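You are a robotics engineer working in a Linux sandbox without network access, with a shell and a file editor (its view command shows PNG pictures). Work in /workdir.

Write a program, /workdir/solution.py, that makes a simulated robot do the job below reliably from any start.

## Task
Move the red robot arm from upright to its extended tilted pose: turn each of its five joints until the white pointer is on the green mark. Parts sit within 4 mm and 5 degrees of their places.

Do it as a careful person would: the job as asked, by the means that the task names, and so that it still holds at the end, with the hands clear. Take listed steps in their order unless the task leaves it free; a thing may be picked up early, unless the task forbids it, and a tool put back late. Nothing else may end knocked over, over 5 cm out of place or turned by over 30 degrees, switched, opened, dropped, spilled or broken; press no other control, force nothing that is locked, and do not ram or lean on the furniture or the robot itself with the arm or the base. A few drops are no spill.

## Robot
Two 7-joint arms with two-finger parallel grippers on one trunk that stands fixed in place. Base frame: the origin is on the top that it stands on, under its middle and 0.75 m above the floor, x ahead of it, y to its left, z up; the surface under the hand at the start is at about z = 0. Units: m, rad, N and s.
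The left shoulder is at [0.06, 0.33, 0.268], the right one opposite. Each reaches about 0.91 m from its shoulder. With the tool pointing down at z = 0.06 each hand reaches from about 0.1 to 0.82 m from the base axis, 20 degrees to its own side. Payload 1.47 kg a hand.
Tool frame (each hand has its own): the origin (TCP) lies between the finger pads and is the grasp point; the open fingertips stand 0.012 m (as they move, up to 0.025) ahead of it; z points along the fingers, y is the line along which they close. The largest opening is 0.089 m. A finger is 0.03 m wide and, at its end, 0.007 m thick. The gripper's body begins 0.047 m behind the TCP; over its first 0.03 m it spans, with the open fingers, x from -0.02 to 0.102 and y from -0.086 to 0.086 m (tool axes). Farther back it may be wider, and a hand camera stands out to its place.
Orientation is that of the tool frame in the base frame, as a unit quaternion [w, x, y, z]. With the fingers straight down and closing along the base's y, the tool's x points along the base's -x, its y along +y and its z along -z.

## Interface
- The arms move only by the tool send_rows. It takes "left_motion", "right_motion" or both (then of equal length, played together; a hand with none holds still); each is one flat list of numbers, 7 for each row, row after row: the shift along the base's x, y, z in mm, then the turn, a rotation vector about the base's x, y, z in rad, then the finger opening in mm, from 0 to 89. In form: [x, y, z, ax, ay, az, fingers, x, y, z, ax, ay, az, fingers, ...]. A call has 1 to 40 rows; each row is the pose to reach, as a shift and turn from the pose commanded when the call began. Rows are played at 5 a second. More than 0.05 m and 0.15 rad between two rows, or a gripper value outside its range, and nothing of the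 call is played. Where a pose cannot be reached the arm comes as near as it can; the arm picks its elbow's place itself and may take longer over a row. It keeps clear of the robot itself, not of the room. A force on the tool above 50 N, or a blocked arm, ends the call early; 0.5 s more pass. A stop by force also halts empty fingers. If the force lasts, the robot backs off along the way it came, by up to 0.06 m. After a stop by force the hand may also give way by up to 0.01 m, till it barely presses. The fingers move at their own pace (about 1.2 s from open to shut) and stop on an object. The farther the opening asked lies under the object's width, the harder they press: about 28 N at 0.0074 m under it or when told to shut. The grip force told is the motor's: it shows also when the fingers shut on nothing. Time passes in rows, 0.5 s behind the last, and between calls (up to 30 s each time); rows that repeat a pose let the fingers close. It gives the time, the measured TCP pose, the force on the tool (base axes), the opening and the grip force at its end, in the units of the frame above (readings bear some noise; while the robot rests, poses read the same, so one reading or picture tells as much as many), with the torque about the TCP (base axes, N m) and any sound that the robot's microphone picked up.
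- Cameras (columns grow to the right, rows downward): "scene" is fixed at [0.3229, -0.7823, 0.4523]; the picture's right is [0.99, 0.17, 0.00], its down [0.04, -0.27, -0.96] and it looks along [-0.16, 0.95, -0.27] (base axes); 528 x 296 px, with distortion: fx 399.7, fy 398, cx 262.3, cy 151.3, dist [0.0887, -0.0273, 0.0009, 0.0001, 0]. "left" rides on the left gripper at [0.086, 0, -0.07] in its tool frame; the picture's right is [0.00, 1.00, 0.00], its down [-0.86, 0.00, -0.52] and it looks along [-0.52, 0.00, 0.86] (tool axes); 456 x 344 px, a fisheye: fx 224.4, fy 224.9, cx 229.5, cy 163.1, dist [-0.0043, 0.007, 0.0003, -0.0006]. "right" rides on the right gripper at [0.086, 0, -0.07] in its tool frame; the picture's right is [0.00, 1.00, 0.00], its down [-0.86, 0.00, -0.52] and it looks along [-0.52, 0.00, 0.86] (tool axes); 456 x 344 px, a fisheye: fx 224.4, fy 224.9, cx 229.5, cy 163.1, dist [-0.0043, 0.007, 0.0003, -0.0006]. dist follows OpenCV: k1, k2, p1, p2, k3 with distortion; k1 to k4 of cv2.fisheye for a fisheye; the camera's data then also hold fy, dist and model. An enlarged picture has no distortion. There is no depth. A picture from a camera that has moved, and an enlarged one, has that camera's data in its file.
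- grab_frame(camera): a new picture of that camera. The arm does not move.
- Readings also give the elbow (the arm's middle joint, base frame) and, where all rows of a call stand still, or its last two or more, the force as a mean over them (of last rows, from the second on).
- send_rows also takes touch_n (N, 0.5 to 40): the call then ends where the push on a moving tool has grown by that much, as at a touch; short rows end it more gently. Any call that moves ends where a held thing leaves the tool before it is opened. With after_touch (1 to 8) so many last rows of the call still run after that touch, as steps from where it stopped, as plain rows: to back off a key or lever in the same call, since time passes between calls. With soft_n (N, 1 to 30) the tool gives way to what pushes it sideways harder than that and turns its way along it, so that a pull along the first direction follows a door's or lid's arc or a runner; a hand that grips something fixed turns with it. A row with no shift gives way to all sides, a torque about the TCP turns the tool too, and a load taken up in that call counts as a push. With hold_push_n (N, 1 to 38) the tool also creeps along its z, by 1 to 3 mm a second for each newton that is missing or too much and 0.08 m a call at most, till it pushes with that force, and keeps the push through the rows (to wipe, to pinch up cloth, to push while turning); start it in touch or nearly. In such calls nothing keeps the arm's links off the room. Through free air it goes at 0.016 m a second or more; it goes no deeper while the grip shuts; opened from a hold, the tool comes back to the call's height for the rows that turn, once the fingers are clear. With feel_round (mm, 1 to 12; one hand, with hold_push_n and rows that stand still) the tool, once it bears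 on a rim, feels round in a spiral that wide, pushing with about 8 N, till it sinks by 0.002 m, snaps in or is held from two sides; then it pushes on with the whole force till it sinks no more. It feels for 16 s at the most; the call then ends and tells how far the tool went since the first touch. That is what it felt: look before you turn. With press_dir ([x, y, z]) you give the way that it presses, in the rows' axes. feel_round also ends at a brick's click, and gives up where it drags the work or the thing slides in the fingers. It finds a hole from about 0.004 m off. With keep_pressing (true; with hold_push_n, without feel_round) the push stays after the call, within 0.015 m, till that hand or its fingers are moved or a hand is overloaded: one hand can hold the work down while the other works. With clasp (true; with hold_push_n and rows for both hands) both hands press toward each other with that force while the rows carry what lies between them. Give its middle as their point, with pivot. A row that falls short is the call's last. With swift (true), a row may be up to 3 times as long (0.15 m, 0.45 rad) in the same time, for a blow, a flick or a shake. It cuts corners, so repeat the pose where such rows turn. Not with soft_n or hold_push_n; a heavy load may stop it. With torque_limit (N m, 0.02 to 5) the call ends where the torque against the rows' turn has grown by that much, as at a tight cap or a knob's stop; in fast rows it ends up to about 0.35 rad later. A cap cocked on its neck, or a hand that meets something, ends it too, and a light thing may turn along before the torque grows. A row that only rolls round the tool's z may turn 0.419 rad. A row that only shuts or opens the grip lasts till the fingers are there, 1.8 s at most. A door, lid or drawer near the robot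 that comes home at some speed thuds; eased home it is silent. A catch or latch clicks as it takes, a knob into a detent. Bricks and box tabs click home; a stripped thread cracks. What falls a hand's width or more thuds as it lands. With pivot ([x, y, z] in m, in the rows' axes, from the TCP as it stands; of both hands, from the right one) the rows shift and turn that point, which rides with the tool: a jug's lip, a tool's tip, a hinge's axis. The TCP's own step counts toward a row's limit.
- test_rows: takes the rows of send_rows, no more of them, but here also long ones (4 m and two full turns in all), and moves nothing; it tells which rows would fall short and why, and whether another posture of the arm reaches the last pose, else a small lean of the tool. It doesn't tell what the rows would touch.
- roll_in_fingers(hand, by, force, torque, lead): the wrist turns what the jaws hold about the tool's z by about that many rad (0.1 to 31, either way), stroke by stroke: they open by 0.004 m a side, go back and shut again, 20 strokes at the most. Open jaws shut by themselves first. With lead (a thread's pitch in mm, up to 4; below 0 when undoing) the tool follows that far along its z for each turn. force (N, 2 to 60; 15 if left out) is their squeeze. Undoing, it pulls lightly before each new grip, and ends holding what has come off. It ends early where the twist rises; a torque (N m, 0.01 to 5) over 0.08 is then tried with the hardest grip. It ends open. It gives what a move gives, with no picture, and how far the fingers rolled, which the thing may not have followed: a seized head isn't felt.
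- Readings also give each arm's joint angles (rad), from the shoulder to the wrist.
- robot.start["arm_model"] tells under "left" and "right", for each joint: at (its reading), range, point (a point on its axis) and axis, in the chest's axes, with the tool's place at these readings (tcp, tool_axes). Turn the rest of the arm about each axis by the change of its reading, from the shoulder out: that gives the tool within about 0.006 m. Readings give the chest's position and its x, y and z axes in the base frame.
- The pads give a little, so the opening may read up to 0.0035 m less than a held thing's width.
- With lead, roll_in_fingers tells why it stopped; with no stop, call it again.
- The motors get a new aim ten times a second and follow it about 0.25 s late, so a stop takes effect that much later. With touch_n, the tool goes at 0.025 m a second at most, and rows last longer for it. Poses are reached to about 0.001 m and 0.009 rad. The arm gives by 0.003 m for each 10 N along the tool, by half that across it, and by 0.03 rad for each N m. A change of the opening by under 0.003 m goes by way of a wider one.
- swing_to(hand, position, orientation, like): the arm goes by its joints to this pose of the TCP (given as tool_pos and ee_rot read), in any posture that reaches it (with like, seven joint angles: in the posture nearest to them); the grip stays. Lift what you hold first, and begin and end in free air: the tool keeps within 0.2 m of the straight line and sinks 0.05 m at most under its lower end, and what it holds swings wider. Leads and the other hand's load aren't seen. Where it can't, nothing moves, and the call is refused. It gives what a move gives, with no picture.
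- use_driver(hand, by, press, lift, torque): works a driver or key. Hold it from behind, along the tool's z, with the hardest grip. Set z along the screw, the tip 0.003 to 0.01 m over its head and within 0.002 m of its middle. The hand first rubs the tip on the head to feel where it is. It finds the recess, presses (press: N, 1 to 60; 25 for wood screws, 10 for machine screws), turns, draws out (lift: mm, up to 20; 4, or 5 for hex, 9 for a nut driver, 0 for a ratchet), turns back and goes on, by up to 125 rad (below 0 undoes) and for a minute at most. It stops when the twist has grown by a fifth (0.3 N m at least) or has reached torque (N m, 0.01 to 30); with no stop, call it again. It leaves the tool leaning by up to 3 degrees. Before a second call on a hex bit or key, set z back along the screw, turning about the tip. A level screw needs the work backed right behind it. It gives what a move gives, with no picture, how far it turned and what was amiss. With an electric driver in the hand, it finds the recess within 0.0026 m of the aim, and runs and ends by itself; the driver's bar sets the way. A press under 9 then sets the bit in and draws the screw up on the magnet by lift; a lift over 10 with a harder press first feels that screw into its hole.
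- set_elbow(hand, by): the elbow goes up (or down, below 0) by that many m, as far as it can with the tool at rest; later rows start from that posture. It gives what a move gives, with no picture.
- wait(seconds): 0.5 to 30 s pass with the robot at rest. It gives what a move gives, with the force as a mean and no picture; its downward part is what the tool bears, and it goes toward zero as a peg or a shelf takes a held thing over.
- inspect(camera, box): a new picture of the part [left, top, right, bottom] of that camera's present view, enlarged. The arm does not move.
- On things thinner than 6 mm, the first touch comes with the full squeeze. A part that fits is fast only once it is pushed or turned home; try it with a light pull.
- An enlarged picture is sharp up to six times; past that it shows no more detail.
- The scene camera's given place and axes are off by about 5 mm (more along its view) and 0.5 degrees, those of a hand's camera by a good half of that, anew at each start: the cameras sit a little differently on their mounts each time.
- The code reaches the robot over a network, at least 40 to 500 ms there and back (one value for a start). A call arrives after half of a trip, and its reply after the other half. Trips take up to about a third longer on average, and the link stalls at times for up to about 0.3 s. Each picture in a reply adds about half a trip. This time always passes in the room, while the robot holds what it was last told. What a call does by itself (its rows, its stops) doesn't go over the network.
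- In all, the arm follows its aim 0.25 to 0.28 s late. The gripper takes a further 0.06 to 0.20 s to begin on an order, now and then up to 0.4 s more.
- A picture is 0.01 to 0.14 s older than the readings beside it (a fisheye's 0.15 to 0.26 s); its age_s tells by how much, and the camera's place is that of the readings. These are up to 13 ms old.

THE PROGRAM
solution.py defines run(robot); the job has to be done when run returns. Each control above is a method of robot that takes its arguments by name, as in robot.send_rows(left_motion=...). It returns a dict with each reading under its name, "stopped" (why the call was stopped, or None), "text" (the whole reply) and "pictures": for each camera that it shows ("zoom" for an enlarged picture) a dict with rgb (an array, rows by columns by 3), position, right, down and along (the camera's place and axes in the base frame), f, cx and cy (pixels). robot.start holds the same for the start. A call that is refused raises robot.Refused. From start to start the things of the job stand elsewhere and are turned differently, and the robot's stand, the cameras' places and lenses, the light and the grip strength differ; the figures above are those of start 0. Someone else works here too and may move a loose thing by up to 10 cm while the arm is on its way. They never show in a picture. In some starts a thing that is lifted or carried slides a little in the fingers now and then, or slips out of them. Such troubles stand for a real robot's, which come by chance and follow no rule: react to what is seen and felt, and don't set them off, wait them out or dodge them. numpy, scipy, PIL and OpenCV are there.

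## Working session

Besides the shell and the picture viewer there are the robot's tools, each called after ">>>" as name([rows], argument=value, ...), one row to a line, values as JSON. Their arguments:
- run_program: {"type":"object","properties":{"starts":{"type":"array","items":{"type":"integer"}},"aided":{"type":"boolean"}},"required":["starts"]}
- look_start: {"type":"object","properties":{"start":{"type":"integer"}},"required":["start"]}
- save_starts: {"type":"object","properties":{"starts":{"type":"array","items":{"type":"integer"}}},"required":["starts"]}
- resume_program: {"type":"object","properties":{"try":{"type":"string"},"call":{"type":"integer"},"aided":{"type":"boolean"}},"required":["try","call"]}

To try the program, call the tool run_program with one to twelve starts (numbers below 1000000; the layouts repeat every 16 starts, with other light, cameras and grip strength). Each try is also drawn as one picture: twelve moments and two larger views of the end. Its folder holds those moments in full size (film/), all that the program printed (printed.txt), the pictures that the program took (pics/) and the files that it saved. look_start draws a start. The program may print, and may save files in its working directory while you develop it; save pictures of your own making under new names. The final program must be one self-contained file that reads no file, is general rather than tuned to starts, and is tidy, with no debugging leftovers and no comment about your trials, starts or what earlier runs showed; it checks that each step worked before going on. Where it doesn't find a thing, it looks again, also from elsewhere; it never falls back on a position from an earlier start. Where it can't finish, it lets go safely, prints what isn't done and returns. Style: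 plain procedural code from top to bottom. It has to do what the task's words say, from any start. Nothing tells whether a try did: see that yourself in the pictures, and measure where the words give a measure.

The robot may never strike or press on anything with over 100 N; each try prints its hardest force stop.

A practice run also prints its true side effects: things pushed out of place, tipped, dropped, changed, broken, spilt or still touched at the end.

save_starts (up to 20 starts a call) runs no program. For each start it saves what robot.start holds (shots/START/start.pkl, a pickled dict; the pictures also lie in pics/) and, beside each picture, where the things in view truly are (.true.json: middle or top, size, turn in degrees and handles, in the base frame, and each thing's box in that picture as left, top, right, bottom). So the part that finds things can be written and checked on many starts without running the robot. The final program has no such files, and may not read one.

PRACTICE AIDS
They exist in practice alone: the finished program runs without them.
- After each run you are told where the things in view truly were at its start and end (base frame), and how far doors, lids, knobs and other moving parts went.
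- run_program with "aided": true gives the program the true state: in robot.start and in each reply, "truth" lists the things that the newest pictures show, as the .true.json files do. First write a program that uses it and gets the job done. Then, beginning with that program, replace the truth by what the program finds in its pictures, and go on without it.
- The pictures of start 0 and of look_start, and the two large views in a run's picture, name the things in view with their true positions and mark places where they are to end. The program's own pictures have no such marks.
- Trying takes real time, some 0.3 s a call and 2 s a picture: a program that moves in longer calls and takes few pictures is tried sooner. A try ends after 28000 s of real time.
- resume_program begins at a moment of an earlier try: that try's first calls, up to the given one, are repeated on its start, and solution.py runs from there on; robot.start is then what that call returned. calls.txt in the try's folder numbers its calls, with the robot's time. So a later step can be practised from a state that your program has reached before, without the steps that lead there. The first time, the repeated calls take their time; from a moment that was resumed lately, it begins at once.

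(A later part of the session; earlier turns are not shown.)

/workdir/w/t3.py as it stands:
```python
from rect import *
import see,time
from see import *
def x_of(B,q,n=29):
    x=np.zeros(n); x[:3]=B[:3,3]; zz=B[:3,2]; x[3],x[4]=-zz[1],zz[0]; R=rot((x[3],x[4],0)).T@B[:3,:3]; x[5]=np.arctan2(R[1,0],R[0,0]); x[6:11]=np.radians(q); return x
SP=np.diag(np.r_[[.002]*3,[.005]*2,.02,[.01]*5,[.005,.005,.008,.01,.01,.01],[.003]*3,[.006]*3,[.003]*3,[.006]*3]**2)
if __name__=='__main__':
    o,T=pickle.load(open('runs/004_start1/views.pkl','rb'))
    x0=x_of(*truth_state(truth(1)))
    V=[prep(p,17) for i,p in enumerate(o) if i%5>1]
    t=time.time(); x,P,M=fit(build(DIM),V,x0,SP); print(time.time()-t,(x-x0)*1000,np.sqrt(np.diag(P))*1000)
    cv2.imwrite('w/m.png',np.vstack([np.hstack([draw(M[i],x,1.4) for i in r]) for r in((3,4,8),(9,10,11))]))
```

```bash
cd /workdir && sed -n 760,1241p w/main.py
```

```text
            passed = glide(arm, start, poses)
            if len(passed) < len(way) or abs(passed[-1] - target).max() > 1.4:
                continue
            planned, room = (gaps(job, hand, postures, opening, job['x']) for postures in (way, passed))
            if (room > np.minimum(planned, care * np.array([.04, .02, .005])) - .004).all():
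                job['parked'].pop(hand, None)
                if move(job, hand, poses, job['fingers'][hand]):
                    set_elbow(job, hand, target)
                    return True
                break
    return False


def settle(job, hand, roll=PARK[6]):
    """From at or near the parking place, swing to the parking posture with the hand rolled so."""
    like = changed(PARK, 6, roll)
    if abs(posture(job, hand) - like).max() > .3:
        pose = chain(job['arms'][hand], like[None])[2][0]
        x, y, z, w = Rotation.from_matrix(pose[:3, :3]).as_quat().tolist()
        job['now'] = job['robot'].swing_to(hand=hand, position=pose[:3, 3].tolist(), orientation=[w, x, y, z],
                                           like=like.tolist())
        job['aim'][hand] = tool_pose(job, hand) if job['now']['stopped'] else pose
        if job['now']['stopped']:
            raise GiveUp(f'the {hand} arm was stopped at its parking place')
        set_elbow(job, hand, like)
    job['parked'][hand] = posture(job, hand)


def park(job, hand):
    """Take an arm out of the way; if no route is clear, first feel a way up and toward its own shoulder."""
    for _ in range(4):
        if hand in job['parked'] or travel(job, hand, changed(PARK, 6, posture(job, hand)[6])):
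            return settle(job, hand)
        place = job['aim'][hand][:3, 3]
        higher = (min(place[0], max(place[0] - .04, .26)), place[1], min(place[2] + .07, .45))
        move(job, hand, [moved_to(straightened(job['aim'][hand]), higher)], job['fingers'][hand], touch_n=6)
    raise GiveUp(f'the {hand} arm found no clear way back')


def bring(job, option, opening):
    """Park the idle arm and bring the other to the start of the option's path; True if it can follow that from there."""
    hand = job['hand'] = option['hand']
    park(job, other_hand(hand))

    def set_if_free(room):
        if job['fingers'][hand] != opening and clearance(job, hand, posture(job, hand)[None], opening, job['x']) > room:
            set_fingers(job, hand, opening)

    if hand in job['parked']:
        settle(job, hand, option['posture'][6])
    set_if_free(.008)
    if not travel(job, hand, option['posture']):
        return False
    set_if_free(0)
    passed = glide(job['arms'][hand], posture(job, hand), option['path'])
    return len(passed) == len(option['path']) and all(
        clearance(job, hand, now[None], opening, x) > -.003 for now, x in zip(passed, option['states']))


# ---------------------------------------------------------------- planning

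def rank_paths(job, paths, states, opening, costs):
    """Try tool paths (one pose for each state of the red arm) with both arms; the clear ones, best first."""
    seeds = np.array([(a, b, c, 2, 0, 1.5, roll) for a, b, c in ((.9, -.4, -.3), (1.6, -.9, -.8), (.2, -.3, .7)) for roll in (-2, 0, 2)])
    options = []
    for hand in HANDS:
        arm = job['arms'][hand]
        which = np.repeat(np.arange(len(paths)), len(seeds))
        first, reached = solve(arm, paths[which, 0], np.tile(seeds, (len(paths), 1)), 22)
        reached &= roomy(arm, first)
        distinct = np.unique(np.c_[which, np.round(first / .5)][reached], axis=0, return_index=True)[1]
        which, first = which[reached][distinct], first[reached][distinct]
        now, gap, spare = first, np.full(len(which), np.inf), np.full(len(which), np.inf)
        for step, x in enumerate(states):
            if not len(which):
                break
            now, reached = solve(arm, paths[which, step], now, 4)
            gap = np.minimum(gap, clearance(job, hand, now, opening, x))
            spare = np.minimum(spare, np.minimum(now - arm['limits'][:, 0], arm['limits'][:, 1] - now).min(1))
            keep = reached & (gap > 0) & (spare > .03)
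            which, first, now, gap, spare = (v[keep] for v in (which, first, now, gap, spare))
        for k, start, room, slack in zip(which, first, gap, spare):
            cost = costs[k] - 25 * min(room, .025) - 1.5 * min(slack, .4) + .06 * abs(start - posture(job, hand)).max()
            cost += .15 * abs(start[[0, 2, 4]] - seeds[0, [0, 2, 4]]).sum() + .15 * (hand != job['hand'])
            options.append(dict(cost=cost, hand=hand, index=k, posture=start, path=paths[k], states=states, room=room))
    return sorted(options, key=lambda option: option['cost'])


def grip_pose(centre, closing, approach, back, flip):
    closing = np.array(closing) * flip
    pose = np.eye(4)
    pose[:3] = np.c_[np.cross(closing, approach), closing, approach, np.array(centre) - back * approach]
    return pose


def grips_for(joint):
    """Families of grips (link, width, extra cost, tool poses in the link's frame) by which a joint can be turned."""
    def leaning(axis, degrees, approach=(0, 0, -1)):
        return rot(np.radians(degrees) * np.array(axis)) @ approach

    forearm = [grip_pose((.063, .0234, 0), (0, 1, 0), leaning((0, 1, 0), lean), .008, flip)
               for lean in (-30, -20, -10, 0, 10, 20, 30) for flip in (1, -1)]
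    upper = [grip_pose((0, side, .13), (1, 0, 0), leaning((1, 0, 0), lean), .008, flip)
             for side, lean in ((-.009, 0), (-.015, 0), (-.013, 15), (-.015, 30), (-.016, 45)) for flip in (1, -1)]
    claw = {}
    for width, closing, rear in ((.044, (0, 1, 0), .008), (.021, (0, 0, 1), .0135)):
        claw[width] = []
        for face, lean, flip in itertools.product((1, -1), (-45, -30, -15, 0, 15, 30, 45), (1, -1)):
            c, s = np.cos(np.radians(lean)), np.sin(np.radians(lean))
            approach = c * face * np.cross(closing, (1, 0, 0)) - [s, 0, 0]
            over_disc = lean < 0 and width < .034
            centre = (rear + ((.015 - .0135 * s) / c if over_disc else .015 * c + max(.016 * s, 0)), 0, 0)
            claw[width].append(grip_pose(centre, closing, approach, .008, flip))
    if joint in (0, 2):
        return [(FORE, .018, 0, forearm)]
    if joint == 1:
        return [(UPPER, .0425, 0, upper), (FORE, .018, 2, forearm)]
    return [(CLAW, width, 0, poses) for width, poses in claw.items()]


def sweep(x, joint, goal, step):
    count = int(abs(goal - x[6 + joint]) / step) + 2
    return [changed(x, 6 + joint, angle) for angle in np.linspace(x[6 + joint], goal, count)]


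def plan_turn(job, x, joint, goal):
    """The ways to turn one joint to an angle, best first."""
    states = sweep(x, joint, goal, np.radians(9))
    if min(red_clearance(job, state) for state in sweep(x, joint, goal, np.radians(3))) < min(job['gap'], red_clearance(job, x) - .002):
        return []
    options = []
    for link, width, extra, grips in grips_for(joint):
        held = np.array([link_frames(state)[link] @ np.array(grips) for state in states])
        paths = np.swapaxes(np.array([*(backed(held[0], HOVER * t) for t in (1, .6, .3)), *held,
                                      *(backed(held[-1], HOVER * t) for t in (.3, .6, 1))]), 0, 1)
        lean = np.arccos(np.clip(-paths[..., 2, 2].min(1), -1, 1))
        usable = np.flatnonzero(lean < np.radians(75))
        if len(usable):
            squareness = np.array([abs(grips[k][0, 2]) if link != UPPER else abs(grips[k][1, 2]) for k in usable])
            for option in rank_paths(job, paths[usable], [x] * 3 + states + states[-1:] * 3, width + .026,
                                     extra + lean[usable] ** 2 + .4 * squareness):
                options.append(dict(option, link=link, width=width, grip=grips[usable[option['index']]]))
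    return sorted(options, key=lambda option: option['cost'])


def next_goal(job, x, joint, aside=0):
    """A long turn is made in equal stages, with a new grip for each."""
    error = job['marks'][joint] + aside - x[6 + joint]
    return x[6 + joint] + error / max(1, np.ceil(abs(error) / np.radians(55 if joint == 4 else 70)))


def plan_order(job, x, joints, dead):
    """An order of turns, each of them possible, that puts these joints on their marks; None if there is none."""
    if not joints:
        return []
    for joint in joints:
        goal = next_goal(job, x, joint)
        after = changed(x, 6 + joint, goal)
        key = tuple(np.round(after[JOINTS], 2))
        if key not in dead and plan_turn(job, x, joint, goal):
            rest = plan_order(job, after, [k for k in joints if abs(job['marks'][k] - after[6 + k]) > 1e-6], dead)
            if rest is not None:
                return [joint] + rest
            dead.add(key)
    return None


def plan_steps(job, aim):
    """The turns (joint, angle beside its mark) that finish the job; one joint may have to go out of the way first."""
    x = job['x']
    for limit, job['gap'] in ((aim, .008), (ACCEPT, .008), (aim, 0), (ACCEPT, 0)):
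        order = plan_order(job, x, joints_off(job, limit), set())
        if order is not None:
            return [(joint, 0) for joint in order]
    for joint, aside in ((0, .5), (0, -.5), (1, .45), (2, -.6)):
        goal = next_goal(job, x, joint, aside)
        if plan_turn(job, x, joint, goal):
            rest = [k for k in joints_off(job, aim) if k != joint] + [joint]
            order = plan_order(job, changed(x, 6 + joint, goal), rest, set())
            if order is not None:
                return [(joint, aside)] + [(k, 0) for k in order]
    raise GiveUp('there is no room to turn the remaining joints')


def pushed(x, push, distance):
    """Where the base goes when its drum is pushed: it slides, and turns about its middle."""
    lever = np.cross(push['spot'], push['way'])[2] / .08
    slide = distance / (1 + lever ** 2)
    x = changed(x, slice(0, 3), x[:3] + rot((0, 0, x[5])) @ push['way'] * slide)
    return changed(x, 5, x[5] + slide * lever / .08)


def push_pose(x, push, gap, height=0):
    """The shut fingers, leaning, with their leading corner so far from the push's spot on the drum."""
    way = rot((0, 0, x[5])) @ push['way']
    tool = grip_pose(np.zeros(3), np.cross(way, (0, 0, -1)), np.array((0, 0, -1)), 0, 1)
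    tool = tool @ frame((0, 0, push['twist'])) @ frame((0, -push['lean'], 0)) @ frame((0, 0, push['flip']))
    corners = carry(tool, np.array([(u, v, .027) for u in (-.015, .015) for v in (-.007, .007)]))
    inward = -rot((0, 0, x[5])) @ push['spot']
    leading = corners[(corners @ inward).argmax()]
    tool[:3, 3] = carry(link_frames(x)[BASE], push['spot'][None])[0] - leading - gap * way
    tool[2, 3] += height + leading[2] - corners[:, 2].min()
    return tool


def plan_push(job):
    """Small pushes that give the finished pose more room, best first; none toward us, over the edge of its support."""
    x, pushes = job['x'], []
    for angle, slant in itertools.product(np.radians(np.arange(0, 360, 15)), (0, -.4, .4)):
        push = dict(spot=rot((0, 0, angle + slant)) @ (-.055, 0, .021), way=rot((0, 0, angle))[:, 0])
        tried = []
        for distance in np.arange(.008, .04, .005):
            after = pushed(x, push, distance)
            total = job['pushed'] + after - x
            if (np.linalg.norm(total[:2]) < .038 and abs(total[5]) < .33 and after[0] - x[0] > -.2 * distance
                    and red_clearance(job, after) > min(.006, red_clearance(job, x))):
                tried.append((min(goal_room(job, after), ROOM + .01) - .3 * distance, distance))
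        if tried and max(tried)[0] > goal_room(job, x):
            pushes.append(dict(push, merit=max(tried)[0], distance=min(max(tried)[1], .028)))
    for push in sorted(pushes, key=lambda push: -push['merit'])[:20]:
        after = pushed(x, push, push['distance'])
        ways = [dict(push, twist=twist, lean=lean, flip=flip)
                for twist in (0, -.4, .4, -.8, .8) for lean in (.45, .7) for flip in (0, np.pi)]
        paths = [[push_pose(x, way, .01, height) for height in (.1, .05, 0)] + [push_pose(after, way, .01)] for way in ways]
        costs = [(abs(way['twist']) + way['lean']) / 2 for way in ways]
        for option in rank_paths(job, np.array(paths), [x, x, x, after], 0, costs)[:1]:
            yield dict(option, **ways[option['index']])


def plan_view(job, wanted, earlier):
    """Camera poses on the dials' side that show the wanted dials well and differ from the earlier ones."""
    x, frames = job['x'], link_frames(job['x'])
    centre = placed(frames, [TURRET, FORE], np.array([(0, 0, .11), (.07, 0, 0)])).mean(0)
    spots = []
    for joint in wanted:
        unseen = job['dials'][joint][1] < .5
        if job['glimpsed'][joint]:
            near = abs(SCALES[joint] - job['marks'][joint]) < np.radians(MARK_HALVES[joint] + 3)
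            unseen = unseen & near if (unseen & near).any() else near
        spots.append(dial_points(x, joint, SCALES[joint][unseen | ~unseen.any()][::2]).reshape(-1, 3))
    poses, costs = [], []
    for around, above in itertools.product((-50, -25, 0, 20, 40, 60), (25, 40, 55, 70)):
        a, b = np.radians(around), np.radians(above)
        out = frames[TURRET, :3, :3] @ [-np.sin(a) * np.cos(b), np.cos(a) * np.cos(b), np.sin(b)]
        side = np.cross(out, [0, 0, 1]) / np.cos(b)
        side /= np.linalg.norm(side)
        shown = sum((cast(frames, centre + .3 * out, points)[0] > .999).mean() for points in spots)
        cost = .5 * abs(a) + 1.2 * abs(b - .6) - 3 * shown + sum(10 * max(0, out @ old - .8) for old in earlier)
        for distance, nod, roll in itertools.product((.27, .33), (.15, -.1), (0, -.6, .6)):
            camera = np.eye(4)
            camera[:3] = np.c_[side, np.cross(-out, side), -out, centre + distance * out]
            poses.append(camera @ frame((0, 0, roll)) @ frame((-nod, 0, 0)))
            costs.append(cost + .3 * abs(roll) + 4 * abs(distance - .29) + .2 * (nod < 0))
    tools = np.array(poses) @ np.linalg.inv(job['mounts']['left'])
    for batch in np.array_split(np.argsort(costs), 5):
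        options = rank_paths(job, tools[batch, None], [x], .089, np.array(costs)[batch])
        distinct = {option['index']: option for option in options[::-1] if option['room'] > .012}
        for option in sorted(distinct.values(), key=lambda option: option['cost'])[:4]:
            yield dict(option, out=-poses[batch[option['index']]][:3, 2])


# ---------------------------------------------------------------- the job

def begin(robot):
    job = dict(robot=robot, now=robot.start, arms={hand: arm_model(robot.start, hand) for hand in HANDS}, mounts={},
               hand=None, parked={}, fingers={}, holding=None, give=GIVE.copy(), dice=np.random.default_rng(0), misses=0, gap=.008,
               x=changed(np.r_[.3, np.zeros(SIZE - 1)], JOINTS, UPRIGHT), found=False, turned=None, pushed=np.zeros(SIZE),
               dials=[np.zeros((2, len(scale))) for scale in SCALES], marks=UPRIGHT.copy(),
               glimpsed=np.zeros(5, bool), read=np.zeros(5, bool))
    job['aim'] = {hand: tool_pose(job, hand) for hand in HANDS}
    for camera in CAMERAS:
        pose = camera_frame(dict(robot.start['pictures'][camera], camera=camera), job['x'])
        job['mounts'][camera] = pose if camera == 'scene' else np.linalg.inv(job['aim'][camera]) @ pose
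    scene, hand = [.005, .005, .009, .009, .009, .009], [.003, .003, .006, .005, .005, .005]
    job['spread'] = np.diag(np.r_[[.002] * 6, .03, [.01] * 4, scene, hand, hand] ** 2)
    return job


def draw_back_hands(job):
    """Take the hands out between the red arm below and the lamp above, then up to their parking places."""
    for hand in sorted(HANDS, key=lambda hand: -abs(job['aim'][hand][1, 3])):
        x, y, _ = job['aim'][hand][:3, 3]
        aside = .3 if hand == 'left' else -.3
        poses = [moved_to(job['aim'][hand], place) for place in ((x, y, .345), (.26, aside, .345), (.26, aside, .45))]
        if not move(job, hand, poses, .089):
            raise GiveUp(f'the {hand} hand could not be drawn back')
        settle(job, hand)


def find_red_arm(job):
    """Look from the parking places, and if need be from further in, one hand at a time."""
    for hand in HANDS:
        park(job, hand)
    job['now'] = job['robot'].wait(seconds=.5)
    if refind(job, [take(job, camera) for camera in CAMERAS]):
        return
    for inward, hand in itertools.product((.15, .28), HANDS):
        parked = job['aim'][hand]
        reached = move(job, hand, [changed(parked, (1, 3), parked[1, 3] - np.sign(parked[1, 3]) * inward)], .089)
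        job['now'] = job['robot'].wait(seconds=.5)
        found = refind(job, [take(job, camera) for camera in CAMERAS])
        if not (move(job, hand, [parked], .089) and reached):
            raise GiveUp(f'the {hand} hand was stopped on its way')
        if found:
            return
    raise GiveUp('the red arm was not found')


def errors(job):
    return job['marks'] - job['x'][JOINTS]


def joints_off(job, limit):
    return [joint for joint in (4, 0, 3, 1, 2) if abs(errors(job)[joint]) > limit]


def survey(job, known, least):
    """Look at the dials from at least so many places, and on until each mark is 'glimpsed' or fully 'read'."""
    earlier, good = [], 0
    for _ in range(least + 4):
        wanted = np.flatnonzero(~job[known] | (np.sqrt(np.diag(job['spread'])[JOINTS]) > np.radians(1.3)))
        if good >= least and not len(wanted):
            break
        for option in plan_view(job, wanted, earlier):
            if bring(job, option, .089):
                earlier.append(option['out'])
                if look(job, option['hand']):
                    good += 1
                else:
                    find_red_arm(job)
                break
    if least and not good:
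        raise GiveUp('there was no clear view of the dials')


def let_go(job):
    """Open the fingers and draw them back off the red arm."""
    if job['holding']:
        hand, opening = job['holding']
        set_fingers(job, hand, opening)
        goal = backed(job['aim'][hand], HOVER)
        if not (move(job, hand, [goal], opening, touch_n=12) or move(job, hand, [goal], opening + .012, touch_n=20)):
            raise GiveUp(f'the {hand} hand is caught on the red arm')
        job['holding'] = None


def push_base(job, push):
    """Slide the base a little with the shut fingers, take them back the way they came and look."""
    hand = push['hand']
    if not (bring(job, push, 0) and look(job, hand, job['x'][:3])):
        return find_red_arm(job)
    x, above, beside = job['x'], push_pose(job['x'], push, .01, .1), push_pose(job['x'], push, .01)
    if np.linalg.norm(above[:3, 3] - push['path'][0, :3, 3]) > .012 or job['now'][hand + '_opening'] > .005:
        return
    way_back = [above]
    if move(job, hand, [above, beside], 0, touch_n=6):
        move(job, hand, [push_pose(x, push, -push['distance'] - .004)], 0, touch_n=30)
        gone = np.linalg.norm(job['aim'][hand][:3, 3] - beside[:3, 3])
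        job['x'], way_back = pushed(x, push, max(gone - .014, 0)), [beside, above]
    if not move(job, hand, way_back, 0):
        raise GiveUp(f'the {hand} hand is caught beside the base')
    loosen(job, .008, .01)
    if not look(job, hand, job['x'][:3]):
        find_red_arm(job)
    job['pushed'] += job['x'] - x
    job['pushed'][5] = np.angle(np.exp(1j * job['pushed'][5]))


def make_room(job):
    """Where the finished pose would touch our own mast or columns, shift the base by as little as clears them.

    The base's rim is easier to reach with the turret on its mark, so that turn is returned if it should come first.
    """
    x, failures = job['x'], 0
    if goal_room(job, x) < ROOM and 0 in joints_off(job, ACCEPT) and plan_turn(job, x, 0, next_goal(job, x, 0)):
        return [(0, 0)]
    for _ in range(5):
        before = goal_room(job, job['x'])
        option = next(itertools.islice(plan_push(job), failures, None), None) if before < ROOM else None
        if option is None:
            break
        push_base(job, option)
        failures += goal_room(job, job['x']) < before + .002
    return []


def turn_joint(job, joint, aside):
    """Grip the link behind a joint, turn it toward its mark, let go and look; True if it went as planned."""
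    options = plan_turn(job, job['x'], joint, next_goal(job, job['x'], joint, aside))
    distinct = {(option['hand'], option['link'], option['width'], option['index']): option for option in options[::-1]}
    for option in sorted(distinct.values(), key=lambda option: option['cost'])[job['dice'].integers(job['misses'] + 1):][:6]:
        hand, opening = option['hand'], option['width'] + .026
        if not bring(job, option, opening):
            continue
        planned = backed(option['path'][0], -HOVER)[:3, 3]
        if not look(job, hand, planned):
            find_red_arm(job)
            return False
        x = job['x']
        start, goal = x[6 + joint], next_goal(job, x, joint, aside)
        way = np.sign(goal - start)
        held = [link_frames(state)[option['link']] @ option['grip']
                for state in sweep(x, joint, goal + way * job['give'][joint], np.radians(4))]
        if np.linalg.norm(held[0][:3, 3] - planned) > .012:
            return False
        steps = in_steps(job['aim'][hand], [held[0], *held[1::2], held[-1], backed(held[-1], HOVER)])
        rows = rows_for(job['aim'][hand], steps, opening)
        if 'every row is in reach' not in job['robot'].test_rows(**{hand + '_motion': rows})['text']:
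            continue

        if not move(job, hand, [backed(held[0], HOVER * .9)], opening):
            return False
        if abs(job['now'][hand + '_opening'] - opening) > .003:
            set_fingers(job, hand, opening)
        job['holding'] = hand, opening
        gripped = move(job, hand, [held[0]], opening, touch_n=8)
        if gripped:
            set_fingers(job, hand, 0)
            gripped = abs(job['now'][hand + '_opening'] - option['width']) < .006
        finished = gripped and move(job, hand, held[1:], 0, touch_n=20)
        if gripped:
            turned = np.linalg.norm(difference(held[0], job['aim'][hand])[1])
            job.update(x=changed(x, 6 + joint, goal if finished else start + way * turned), turned=(joint, start))
        let_go(job)

        loosen(job, .003, np.radians(1 + 3 * np.eye(5)[joint]))
        if not look(job, hand, backed(job['aim'][hand], -HOVER)[:3, 3]):
            find_red_arm(job)
        job['turned'] = None
        short = way * (goal - job['x'][6 + joint])
        if finished and abs(short) < np.radians(6):
            job['give'][joint] = np.clip(job['give'][joint] + .5 * short, 0, np.radians(5))
        return finished and abs(short) < np.radians(6)
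    return False


def set_pose(job):
    """Turn the joints one by one until a fresh look at the dials shows all pointers on their marks."""
    survey(job, 'glimpsed', 2)
    steps, checked = [], False
    for turns in range(26):
        aim = AIM if turns < 16 else ACCEPT
        steps = [(joint, aside) for joint, aside in steps if joint in joints_off(job, aim)]
        if not steps and joints_off(job, aim):
            steps = make_room(job) or plan_steps(job, aim)
        if steps:
            joint, aside = steps.pop(0)
            done = turn_joint(job, joint, aside)
            job['misses'], checked = 0 if done else job['misses'] + 1, False
            if done and not job['read'][joint]:
                survey(job, 'read', 0)
            unfinished = joint in joints_off(job, aim) and (joint, 0) not in steps
            if not done or unfinished:
                steps = []
        elif not checked:
            survey(job, 'read', 1)
            checked = True
        else:
            return


def run(robot):
    job = begin(robot)
    try:
        draw_back_hands(job)
        find_red_arm(job)
        set_pose(job)
    except (GiveUp, robot.Refused) as reason:
        print('Stopped:', reason)
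    try:
        let_go(job)
        for hand in HANDS:
            park(job, hand)
    except (GiveUp, robot.Refused) as reason:
        print('The hands are not clear:', reason)
    for name, error, glimpsed in zip(JOINT_NAMES, errors(job), job['glimpsed']):
        if not glimpsed:
            print(f'Not done: the green mark of the {name} was not found.')
        elif abs(error) > ACCEPT:
            print(f'Not done: the {name} is {np.degrees(abs(error)):.0f} degrees off its mark.')
        else:
            print(f'The {name} is on its mark, {np.degrees(abs(error)):.1f} degrees from the middle.')
```

```bash
cd /workdir && cat w/dev.py w/ed.py w/lg.py; sed -n 1,200p w/kin.py; cat w/t12.py; cat w/t20.py; ls runs; ls
```

```text
"dev wrapper: logs what main does, next to the truth when aided"
import sys,time,pickle,copy,traceback
sys.path.insert(0,'/workdir/w')
import numpy as np
from lib import truth_state
from t3 import x_of
import main as M
np.set_printoptions(precision=1,suppress=True,linewidth=220)
T={}; LOG=[]
def true_x():
    try: return x_of(*truth_state(T),29)
    except Exception as e: return None
class Proxy:
    def __init__(s,r):
        s.r=r; s.start=r.start; s.Refused=r.Refused; s.n=0; s.note(r.start)
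    def note(s,r):
        for t in r.get('truth',[]) or []: T[t['name']]=t
    def __getattr__(s,name):
        f=getattr(s.r,name)
        def call(**kw):
            s.n+=1
            try: r=f(**kw)
            except s.Refused as e:
                print('   #%d %s REFUSED %s'%(s.n,name,e)); raise
            s.note(r)
            if name in('send_rows','swing_to'):
                h=kw.get('hand') or ('left' if 'left_motion' in kw else 'right')
                extra=''
                if name=='swing_to' and 'like' in kw: extra='like-miss %.2f'%abs(np.array(r[h+'_joint angles'])-kw['like']).max()
                else: extra='rows %d'%(len(kw[h+'_motion'])//7)
                print('   #%d t%.0f %s %s %s F%s open %s q%s %s'%(s.n,r['clock'],name,h,r[h+'_tool_pos'],r[h+'_ft_force'],r[h+'_opening'],np.array(r[h+'_joint angles']),extra), ('STOP '+str(r['stopped'])) if r['stopped'] else '', r['text'][r['text'].find('short')-60:][:200] if 'short' in r['text'] else '')
            if name=='set_elbow': print('   #%d set_elbow'%s.n,kw,np.array(r[kw['hand']+'_joint angles']))
            if name=='test_rows': print('   #%d test'%s.n,{k:v for k,v in r.items() if k not in('pictures',)} if 0 else r['text'][:300].replace('\n',' '))
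            return r
        return call
def show(x): return 'b %s tilt %s yaw %.1f q %s'%(x[:3]*1000,np.degrees(x[3:5]),np.degrees(x[5]),np.degrees(x[6:11]))
def wrap(name,after):
    f=getattr(M,name)
    def g(*a,**k):
        t=time.process_time(); r=f(*a,**k); after(r,time.process_time()-t,*a,**k); return r
    setattr(M,name,g)
def pack(w):
    import cv2
    if 'packed' not in w: w['packed']=dict({k:v for k,v in w.items() if k not in('image','rgb')},png=cv2.imencode('.jpg',w['rgb'],[cv2.IMWRITE_JPEG_QUALITY,98,cv2.IMWRITE_JPEG_SAMPLING_FACTOR,cv2.IMWRITE_JPEG_SAMPLING_FACTOR_444])[1])
    return w['packed']
def a_fit(r,dt,views,prior,spread,reaches):
    print('  fit %d views reach %.3f agree %s of %s ok %s %.1fs'%(len(views),reaches[0],r['agree'].astype(int),r['total'].astype(int),M.plausible(r),dt))
    LOG.append(dict(views=[pack(w) for w in views],prior=prior.copy(),spread=spread.copy(),reaches=reaches,x=r['x'].copy(),true=true_x(),ok=M.plausible(r)))
def a_look(r,dt,job,*a,**k):
    x=job['x']; print('LOOK',r,show(x),'marks',np.degrees(job['marks']),job['glimpsed']*1+job['read'],'sd',np.degrees(np.sqrt(np.diag(job['spread'])[6:11])))
    t=true_x()
    if t is not None:
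        d=x-t; d[5]=(d[5]+np.pi)%(2*np.pi)-np.pi
        print('  TRUE',show(t),'| err',show(d),'tip',1000*(M.link_frames(x)[5][:3,3]-M.link_frames(t)[5][:3,3]))
def install():
    wrap('fit',a_fit); wrap('look',a_look); wrap('find_red_arm',a_look)
    wrap('plan_steps',lambda r,dt,job,aim: print('ORDER',' '.join('%d%s'%(j,'*' if a else '') for j,a in r),'room %.0f'%(1000*M.goal_room(job,job['x']))))
    wrap('push_base',lambda r,dt,job,o: print('PUSH',o['hand'],o['spot']*1000,o['way'],'%.3f'%o['distance'],'total',job['pushed'][:2]*1000,'%.1f'%np.degrees(job['pushed'][5]),'room %.0f'%(1000*M.goal_room(job,job['x']))))
    cr=M.clear_routes
    def routes(job,hand,target,care):
        if care<1: print('  care',care)
        return cr(job,hand,target,care)
    M.clear_routes=routes
    f=M.turn_joint
    def tj(job,joint,*a,**k):
        print('TURN',joint,'error %.1f'%np.degrees(M.errors(job)[joint])); r=f(job,joint,*a,**k); print('TURNED',joint,r,np.degrees(M.errors(job))); return r
    M.turn_joint=tj
def run(robot):
    install(); p=Proxy(robot); t0=time.time(); out=sys.stdout; sys.stdout=open('log.txt','w',buffering=1)
    try: M.run(p)
    finally:
        pickle.dump(LOG,open('log.pkl','wb')); print('cpu %.0f wall %.0f'%(time.process_time(),time.time()-t0))
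        sys.stdout=out; txt=open('log.txt').read().splitlines()
        print('\n'.join(l[:170] for l in txt if 'STOP' in l or 'REFUSED' in l or 'False' in l and not l.startswith('  fit') or l.startswith(('ORDER','PUSH')) or 'like-miss' in l and float(l.split('like-miss')[1].split()[0])>.25 or l.startswith(('Not','Stopped','The hands','cpu')))[-900:]); print([l for l in txt if l.startswith('LOOK')][-1:])
class Ed:
    def __init__(s,f='/workdir/w/main.py'): s.f=f; s.s=open(f).read()
    def between(s,a,b,new):
        assert s.s.count(a)==1,(a,s.s.count(a))
        i=s.s.index(a); j=s.s.index(b,i) if b else len(s.s); s.s=s.s[:i]+new+s.s[j:]
    def rep(s,a,b):
        assert s.s.count(a)==1,(a,s.s.count(a)); s.s=s.s.replace(a,b)
    def save(s): open(s.f,'w').write(s.s)
import sys,re
f=sys.argv[1]; a=int(sys.argv[2]); b=int(sys.argv[3]); n=0; mode=sys.argv[4] if len(sys.argv)>4 else ''
for l in open(f'/workdir/runs/{f}/log.txt'):
    m=re.match(r'\s+#(\d+)',l)
    if m: n=int(m.group(1))
    if a<=n<=b:
        l=l.strip()
        if l.startswith('fit') and ('True' in l or 'f' not in mode) or 'every row' in l: continue
        if l.startswith('TRUE'):
            if 't' in mode: print('  '+re.sub(r' +',' ',l.split('|')[0]))
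            continue
        if l.startswith('LOOK'): l=l.split(' sd')[0] if 'm' in mode else l.split(' marks')[0]
        if 'swing_to' in l and 's' not in mode and 'STOP' not in l and 'REF' not in l: continue
        if 'q' not in mode: l=re.sub(r' q\[[^]]*\]','',l)
        print(re.sub(r' +',' ',l).replace('send_rows ','')[:230])
"kinematic stand-in: runs the job's logic with exact sight"
import sys,time,pickle; sys.path.insert(0,'/workdir/w')
import numpy as np
from rect import truth,truth_state
import main as M
from t3 import x_of
from scipy.spatial.transform import Rotation as R
np.set_printoptions(precision=1,suppress=True,linewidth=200)
V=False
class Fake:
    class Refused(Exception): pass
    def __init__(s,st):
        s.start=pickle.load(open(f'/workdir/shots/{st}/start.pkl','rb')); s.arms={h:M.arm_model(s.start,h) for h in M.HANDS}
        s.now={k:v for k,v in s.start.items() if k!='pictures'}; s.now['stopped']=None; s.cmd={}; s.worst=np.full(3,1.); s.rows=0; s.job=None; s.elb=0; s.short=0
        for h in M.HANDS: s.put(h,np.array(s.start[h+'_joint angles'])); s.start.update({k:s.now[k] for k in (h+'_tool_pos',h+'_ee_rot')})
    def put(s,h,q):
        P,_,T=M.chain(s.arms[h],q[None]); x,y,z,w=R.from_matrix(T[0,:3,:3]).as_quat(); s.cmd[h]=T[0]
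        s.now.update({h+'_joint angles':q,h+'_tool_pos':T[0,:3,3],h+'_ee_rot':[w,x,y,z],h+'_elbow':P[0,3]})
    def play(s,kw):
        h='left' if 'left_motion' in kw else 'right'; rows=np.reshape(kw[h+'_motion'],(-1,7)); q=s.now[h+'_joint angles'][None]; Q=[]; ok=True
        assert len(rows)<=40,len(rows)
        for r in rows:
            P=M.moved_to(M.frame(r[3:6])@s.cmd[h],s.cmd[h][:3,3]+r[:3]/1000); q,reached=M.solve(dict(s.arms[h],limits=s.arms[h]['limits']+[-.08,.08]),P[None],q,4); Q.append(q[0]); ok&=reached[0]
        return h,np.array(Q),rows[-1,6]/1000,ok
    def note(s,h,Q):
        if s.job and not s.job['holding'] and s.now[h+'_opening']>.01: s.worst=np.minimum(s.worst,M.gaps(s.job,h,Q,s.now[h+'_opening'],s.job['x']).min(0))
    def send_rows(s,touch_n=None,**kw):
        h,Q,op,ok=s.play(kw); s.note(h,Q); s.put(h,Q[-1]); s.rows+=len(Q); s.short+=not ok
        s.now[h+'_opening']=s.job['holding'][1]-.026 if op==0 and s.job['holding'] else op
        return dict(s.now)
    def test_rows(s,**kw): return dict(text='every row is in reach' if s.play(kw)[3] else 'short')
    def swing_to(s,hand,position,orientation,like): s.put(hand,np.array(like)); return dict(s.now)
    def wait(s,seconds): return dict(s.now)
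    def set_elbow(s,hand,by):
        arm=s.arms[hand]; q=s.now[hand+'_joint angles']; P,A,T=M.chain(arm,q[None]); goal=P[0,3,2]+by; Q=[q]; last=None; s.elb+=1
        for _ in range(100):
            P,A,_T=M.chain(arm,q[None]); J=np.c_[np.cross(A[0],_T[0,:3,3]-P[0]),A[0]].T; n=np.linalg.svd(J)[2][-1]
            dz=np.cross(A[0,:3],P[0,3]-P[0,:3])[:,2]@n[:3]; n=n*np.sign(dz*by)
            if last is not None and n@last<0 or (goal-P[0,3,2])*by<=0: break
            q2,ok=M.solve(arm,T,(q+.03*n)[None],3); last=n
            if not ok[0]: break
            q=q2[0]; Q.append(q)
        s.note(hand,np.array(Q)); s.put(hand,q); return dict(s.now)
def look(job,hand=None,focus=None):
    job['marks']=np.radians([0.,-35,50,-55,90]); job['glimpsed'][:]=job['read'][:]=True; job['spread']=np.eye(M.SIZE)*1e-6; return True
def wrap(name,after):
    f=getattr(M,name)
    def g(*a,**k):
        r=f(*a,**k); after(r,*a,**k); return r
    setattr(M,name,g)
M.look=M.find_red_arm=look
def ab(r,job,o,op):
    q=M.posture(job,o['hand']); print(o['hand'][0]+('%.1f'%abs(q-o['posture']).max() if r else 'X'),end=' ')
    if V: print(q,o['posture'])
wrap('bring',ab); wrap('turn_joint',lambda r,job,j,a: print('T%d%s'%(j,'' if r else '!!'),end=' | ',flush=True))
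def sim(st,jit=0):
    r=Fake(st); job=M.begin(r); t=time.time(); print(st,end=': ')
    M.draw_back_hands(job); r.job=job
    job['x']=x_of(*truth_state(truth(st)),29); d=np.random.default_rng(jit); job['dice']=d
    if jit: job['x'][:2]+=d.normal(0,.004*min(jit,5),2); job['x'][5]+=d.normal(0,.03*min(jit,5))
    if V: print(job['parked'])
    try:
        look(job); M.set_pose(job)
        for h in M.HANDS: M.park(job,h)
    except M.GiveUp as e: print('GAVE UP',e,end=' ')
    print('err %.1f'%abs(np.degrees(M.errors(job))).max(),'worst',r.worst*1000,'rows',r.rows,'elb',r.elb,'short',r.short,'%.0fs'%(time.time()-t),flush=True)
if __name__=='__main__':
    V='v' in sys.argv
    for a in sys.argv[1:]:
        if a!='v': sim(*map(int,a.split('.')))
from show import *
import glob,sys
np.set_printoptions(precision=1,suppress=True,linewidth=250)
TR=[0,-35,50,-55,90]
for f in [g for a in sys.argv[1:] for g in sorted(glob.glob('runs/'+a+'/log.pkl'))]:
    job=dict(dials=[np.zeros((2,len(s))) for s in M.SCALES],marks=M.UPRIGHT.copy(),glimpsed=np.zeros(5,bool),read=np.zeros(5,bool)); hist=[]; worst=np.zeros(5)
    for e in pickle.load(open(f,'rb')):
        if e['ok'] and e['reaches'][0]<.01:
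            job['x']=e['x']; M.read_dials(job,[prep(v) for v in e['views']]); m='%.0f%s'%(np.degrees(job['marks'][3]),'?gR'[job['glimpsed'][3]*1+job['read'][3]])
            worst=np.maximum(worst,abs(np.degrees(job['marks'])-TR)*job['read'])
            if not hist or hist[-1]!=m: hist.append(m)
    print(f[5:16],np.degrees(job['marks'])-TR,'worst',worst,'width',np.array([(g/(w+1e-9))[abs(np.degrees(s)-t)<14].sum() for (g,w),s,t in zip(job['dials'],M.SCALES,TR)]),' '.join(hist))
from kin import *
np.set_printoptions(precision=2)
for st in map(int,sys.argv[1:]):
    r=Fake(st); job=M.begin(r); x=x_of(*truth_state(truth(st)),29); F=M.link_frames(x); W=[]
    def note(h,Q):
        c,rad,_=M.arm_balls(job['arms'][h],Q,.089); g=M.distance_to_red(F,c)-rad; i,k=np.unravel_index(g.argmin(),g.shape); W.append((g.min(),h,k,Q[i],len(W)))
    r.note=note
    def swing_to(hand,position,orientation,like):
        note(hand,np.linspace(r.now[hand+'_joint angles'],like,30)); r.put(hand,np.array(like)); return dict(r.now)
    r.swing_to=swing_to
    print([np.round(r.start[h+"_joint angles"],1).tolist() for h in M.HANDS],[np.round(r.start[h+"_tool_pos"],2).tolist() for h in M.HANDS]); M.draw_back_hands(job); w=min(W,key=lambda w:w[0]); print(st,'%.0f'%(1000*w[0]),*w[1:],[round(1000*w[0]) for w in W])
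003_start1
003_start14
003_start8
004_start1
005_start1
006_start0
007_start0
008_start0
008_start11
009_start0
009_start12
009_start14
010_start1
010_start12
010_start14
010_start4
011_start12
011_start2
011_start3
011_start4
011_start6
012_start12
012_start4
012_start5
012_start6
013_start20
013_start23
013_start24
013_start25
013_start26
013_start27
014_start29
014_start31
014_start32
014_start33
014_start34
014_start35
014_start44
014_start46
015_start1
017_start31
pics
runs
shots
solution.py
start0
w
```

```bash
cd /workdir && cat w/exp2.py; python w/lg.py 014_start31 0 12 sqtm; ls runs/017_start31; cat runs/017_start31/printed.txt | tail -20; python w/t20.py 15 31 2>&1 | tail; ls shots
```

```text
import sys,pickle; sys.path.insert(0,'/workdir/w')
import numpy as np, main as M
from lib import truth_state
from t3 import x_of
from scipy.spatial.transform import Rotation as R
np.set_printoptions(precision=2,suppress=True,linewidth=200)
T={}
def run(robot):
    job=M.begin(robot); hand='right'; arm=job['arms'][hand]; out=open('log.txt','w')
    def note():
        for r in (robot.start if not T else {},robot.grab_frame(camera='scene')):
            for t in r.get('truth',[]): T[t['name']]=t
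        x=x_of(*truth_state(T),29); q=M.posture(job,hand); c,rad,_=M.arm_balls(arm,q[None],.089); g=M.distance_to_red(M.link_frames(x),c[0])-rad
        P,A,_=M.chain(arm,q[None]); tips=M.carry(M.link_frames(x)[5],np.array([[.056,.016,0],[.056,-.016,0]]))-P[0,1]; a=arm['inward']*A[0,1]
        print(q[:3],np.degrees(x[6:11]),g[2:7]*1000,g.argmin(),'tips',tips@a*1000,tips@np.cross([0,0,1],a)*1000,file=out,flush=True)
    note()
    x,y,_=job['aim'][hand][:3,3]
    steps=M.in_steps(job['aim'][hand],[M.moved_to(job['aim'][hand],p) for p in ((x,y,.345),(.26,-.3,.345),(.26,-.3,.45))])
    for p in steps[1::2]: M.move(job,hand,[p],.089); note()
    for like in np.linspace(M.posture(job,hand),M.PARK,14)[1:]:
        pose=M.chain(arm,like[None])[2][0]; x,y,z,w=R.from_matrix(pose[:3,:3]).as_quat().tolist()
        job['now']=robot.swing_to(hand=hand,position=pose[:3,3].tolist(),orientation=[w,x,y,z],like=like.tolist()); note()
#1 t4 right [0.26, -0.3002, 0.4503] F[0.2, 0.0, 1.2] open 0.0886 q[-0.7 -0.9 0.3 2. 0.3 2. 2.8] rows 15
#2 t6 swing_to right [0.2505, -0.3835, 0.4698] F[0.1, -0.4, 1.2] open 0.0886 q[ 1. -1.1 -0.5 1.9 -0.3 2.1 2.1] like-miss 0.11
#3 t11 left [0.2605, 0.3001, 0.4507] F[-0.1, -0.3, -0.1] open 0.0885 q[ 0.6 -0.8 -0.2 2. -0.2 1.9 -2.7] rows 20
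#4 t17 swing_to left [0.2504, 0.3839, 0.4699] F[0.5, 0.3, 0.2] open 0.0885 q[ 1. -1.1 -0.5 1.9 -0.3 2.1 2.1] like-miss 0.11
LOOK None b [218.5 -55. 15.5] tilt [ 0.3 -0.2] yaw 215.4 q [45.4 -0.1 -0.1 -0.5 0. ] marks [45. 0. 0. 0. 0.] [0 0 0 0 0]
  TRUE b [217.1 -57.9 16. ] tilt [-0. -0.] yaw -149.9 q [50.1 -0. -0.4 -2. -0.1] 
#9 t31 swing_to left [0.2507, 0.3836, 0.4896] F[0.0, 0.3, -0.3] open 0.0885 q[ 0.9 -0.9 -0.4 1.8 -0.4 2.2 2. ] like-miss 0.10
#10 t33 swing_to left [0.1994, -0.071, 0.3891] F[0.0, 0.3, -0.2] open 0.0885 q[ 1.3 -0.2 -0.1 1.7 -0. 1.6 1.4] like-miss 0.13
#11 t34 swing_to left [0.3174, -0.0708, 0.3214] F[0.4, 1.3, -1.3] open 0.0885 q[ 1.1 0.1 -0.2 1.7 0.2 1.5 1. ] like-miss 0.09
LOOK True b [216.8 -58.2 15.9] tilt [ 0. -0.2] yaw 214.5 q [46.1 -0.1 -0.1 -1.1 0. ] marks [ -4. -35. 50.5 16.5 15. ] [2 2 2 0 0]
  TRUE b [217.1 -57.9 16. ] tilt [-0. -0.] yaw -149.9 q [50.1 -0. -0.4 -2. -0.1] 
calls.txt
film
film.png
log.txt
pics
printed.txt
solution.py
Traceback (most recent call last):
  File "/workdir/w/exp2.py", line 16, in run
    note()
    ~~~~^^
  File "/workdir/w/exp2.py", line 13, in note
    x=x_of(*truth_state(T),29); q=M.posture(job,hand); c,rad,_=M.arm_balls(arm,q[None],.089); g=M.distance_to_red(M.link_frames(x),c[0])-rad
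            ~~~~~~~~~~~^^^
  File "/workdir/w/lib.py", line 72, in truth_state
    S,E,W,G=[np.array(T[n]['pivot']) for n in['upper arm','forearm','wrist','gripper']]
                      ~^^^
KeyError: 'gripper'
[[0.8, -0.3, 0.1, 1.8, 0.0, 1.6, -2.3], [1.3, -0.9, -0.7, 2.1, -0.5, 1.8, -2.4]] [[0.32, 0.04, 0.39], [0.36, -0.29, 0.38]]
15 55 right 2 [ 1.3  -0.9  -0.67  2.14 -0.51  1.75 -2.4 ] 0 [55, 55, 82, 115]
[[0.8, -0.2, 0.1, 1.8, 0.0, 1.6, -2.3], [-0.4, -0.3, 0.1, 2.0, 0.0, 1.4, 2.9]] [[0.32, 0.02, 0.41], [0.45, -0.42, 0.33]]
31 14 right 3 [-0.35 -0.27  0.11  1.98  0.03  1.43  2.89] 0 [14, 17, 78, 115]
0
1
10
11
12
13
14
15
2
26
3
31
35
36
4
42
43
44
47
5
51
52
6
60
63
7
8
9
```

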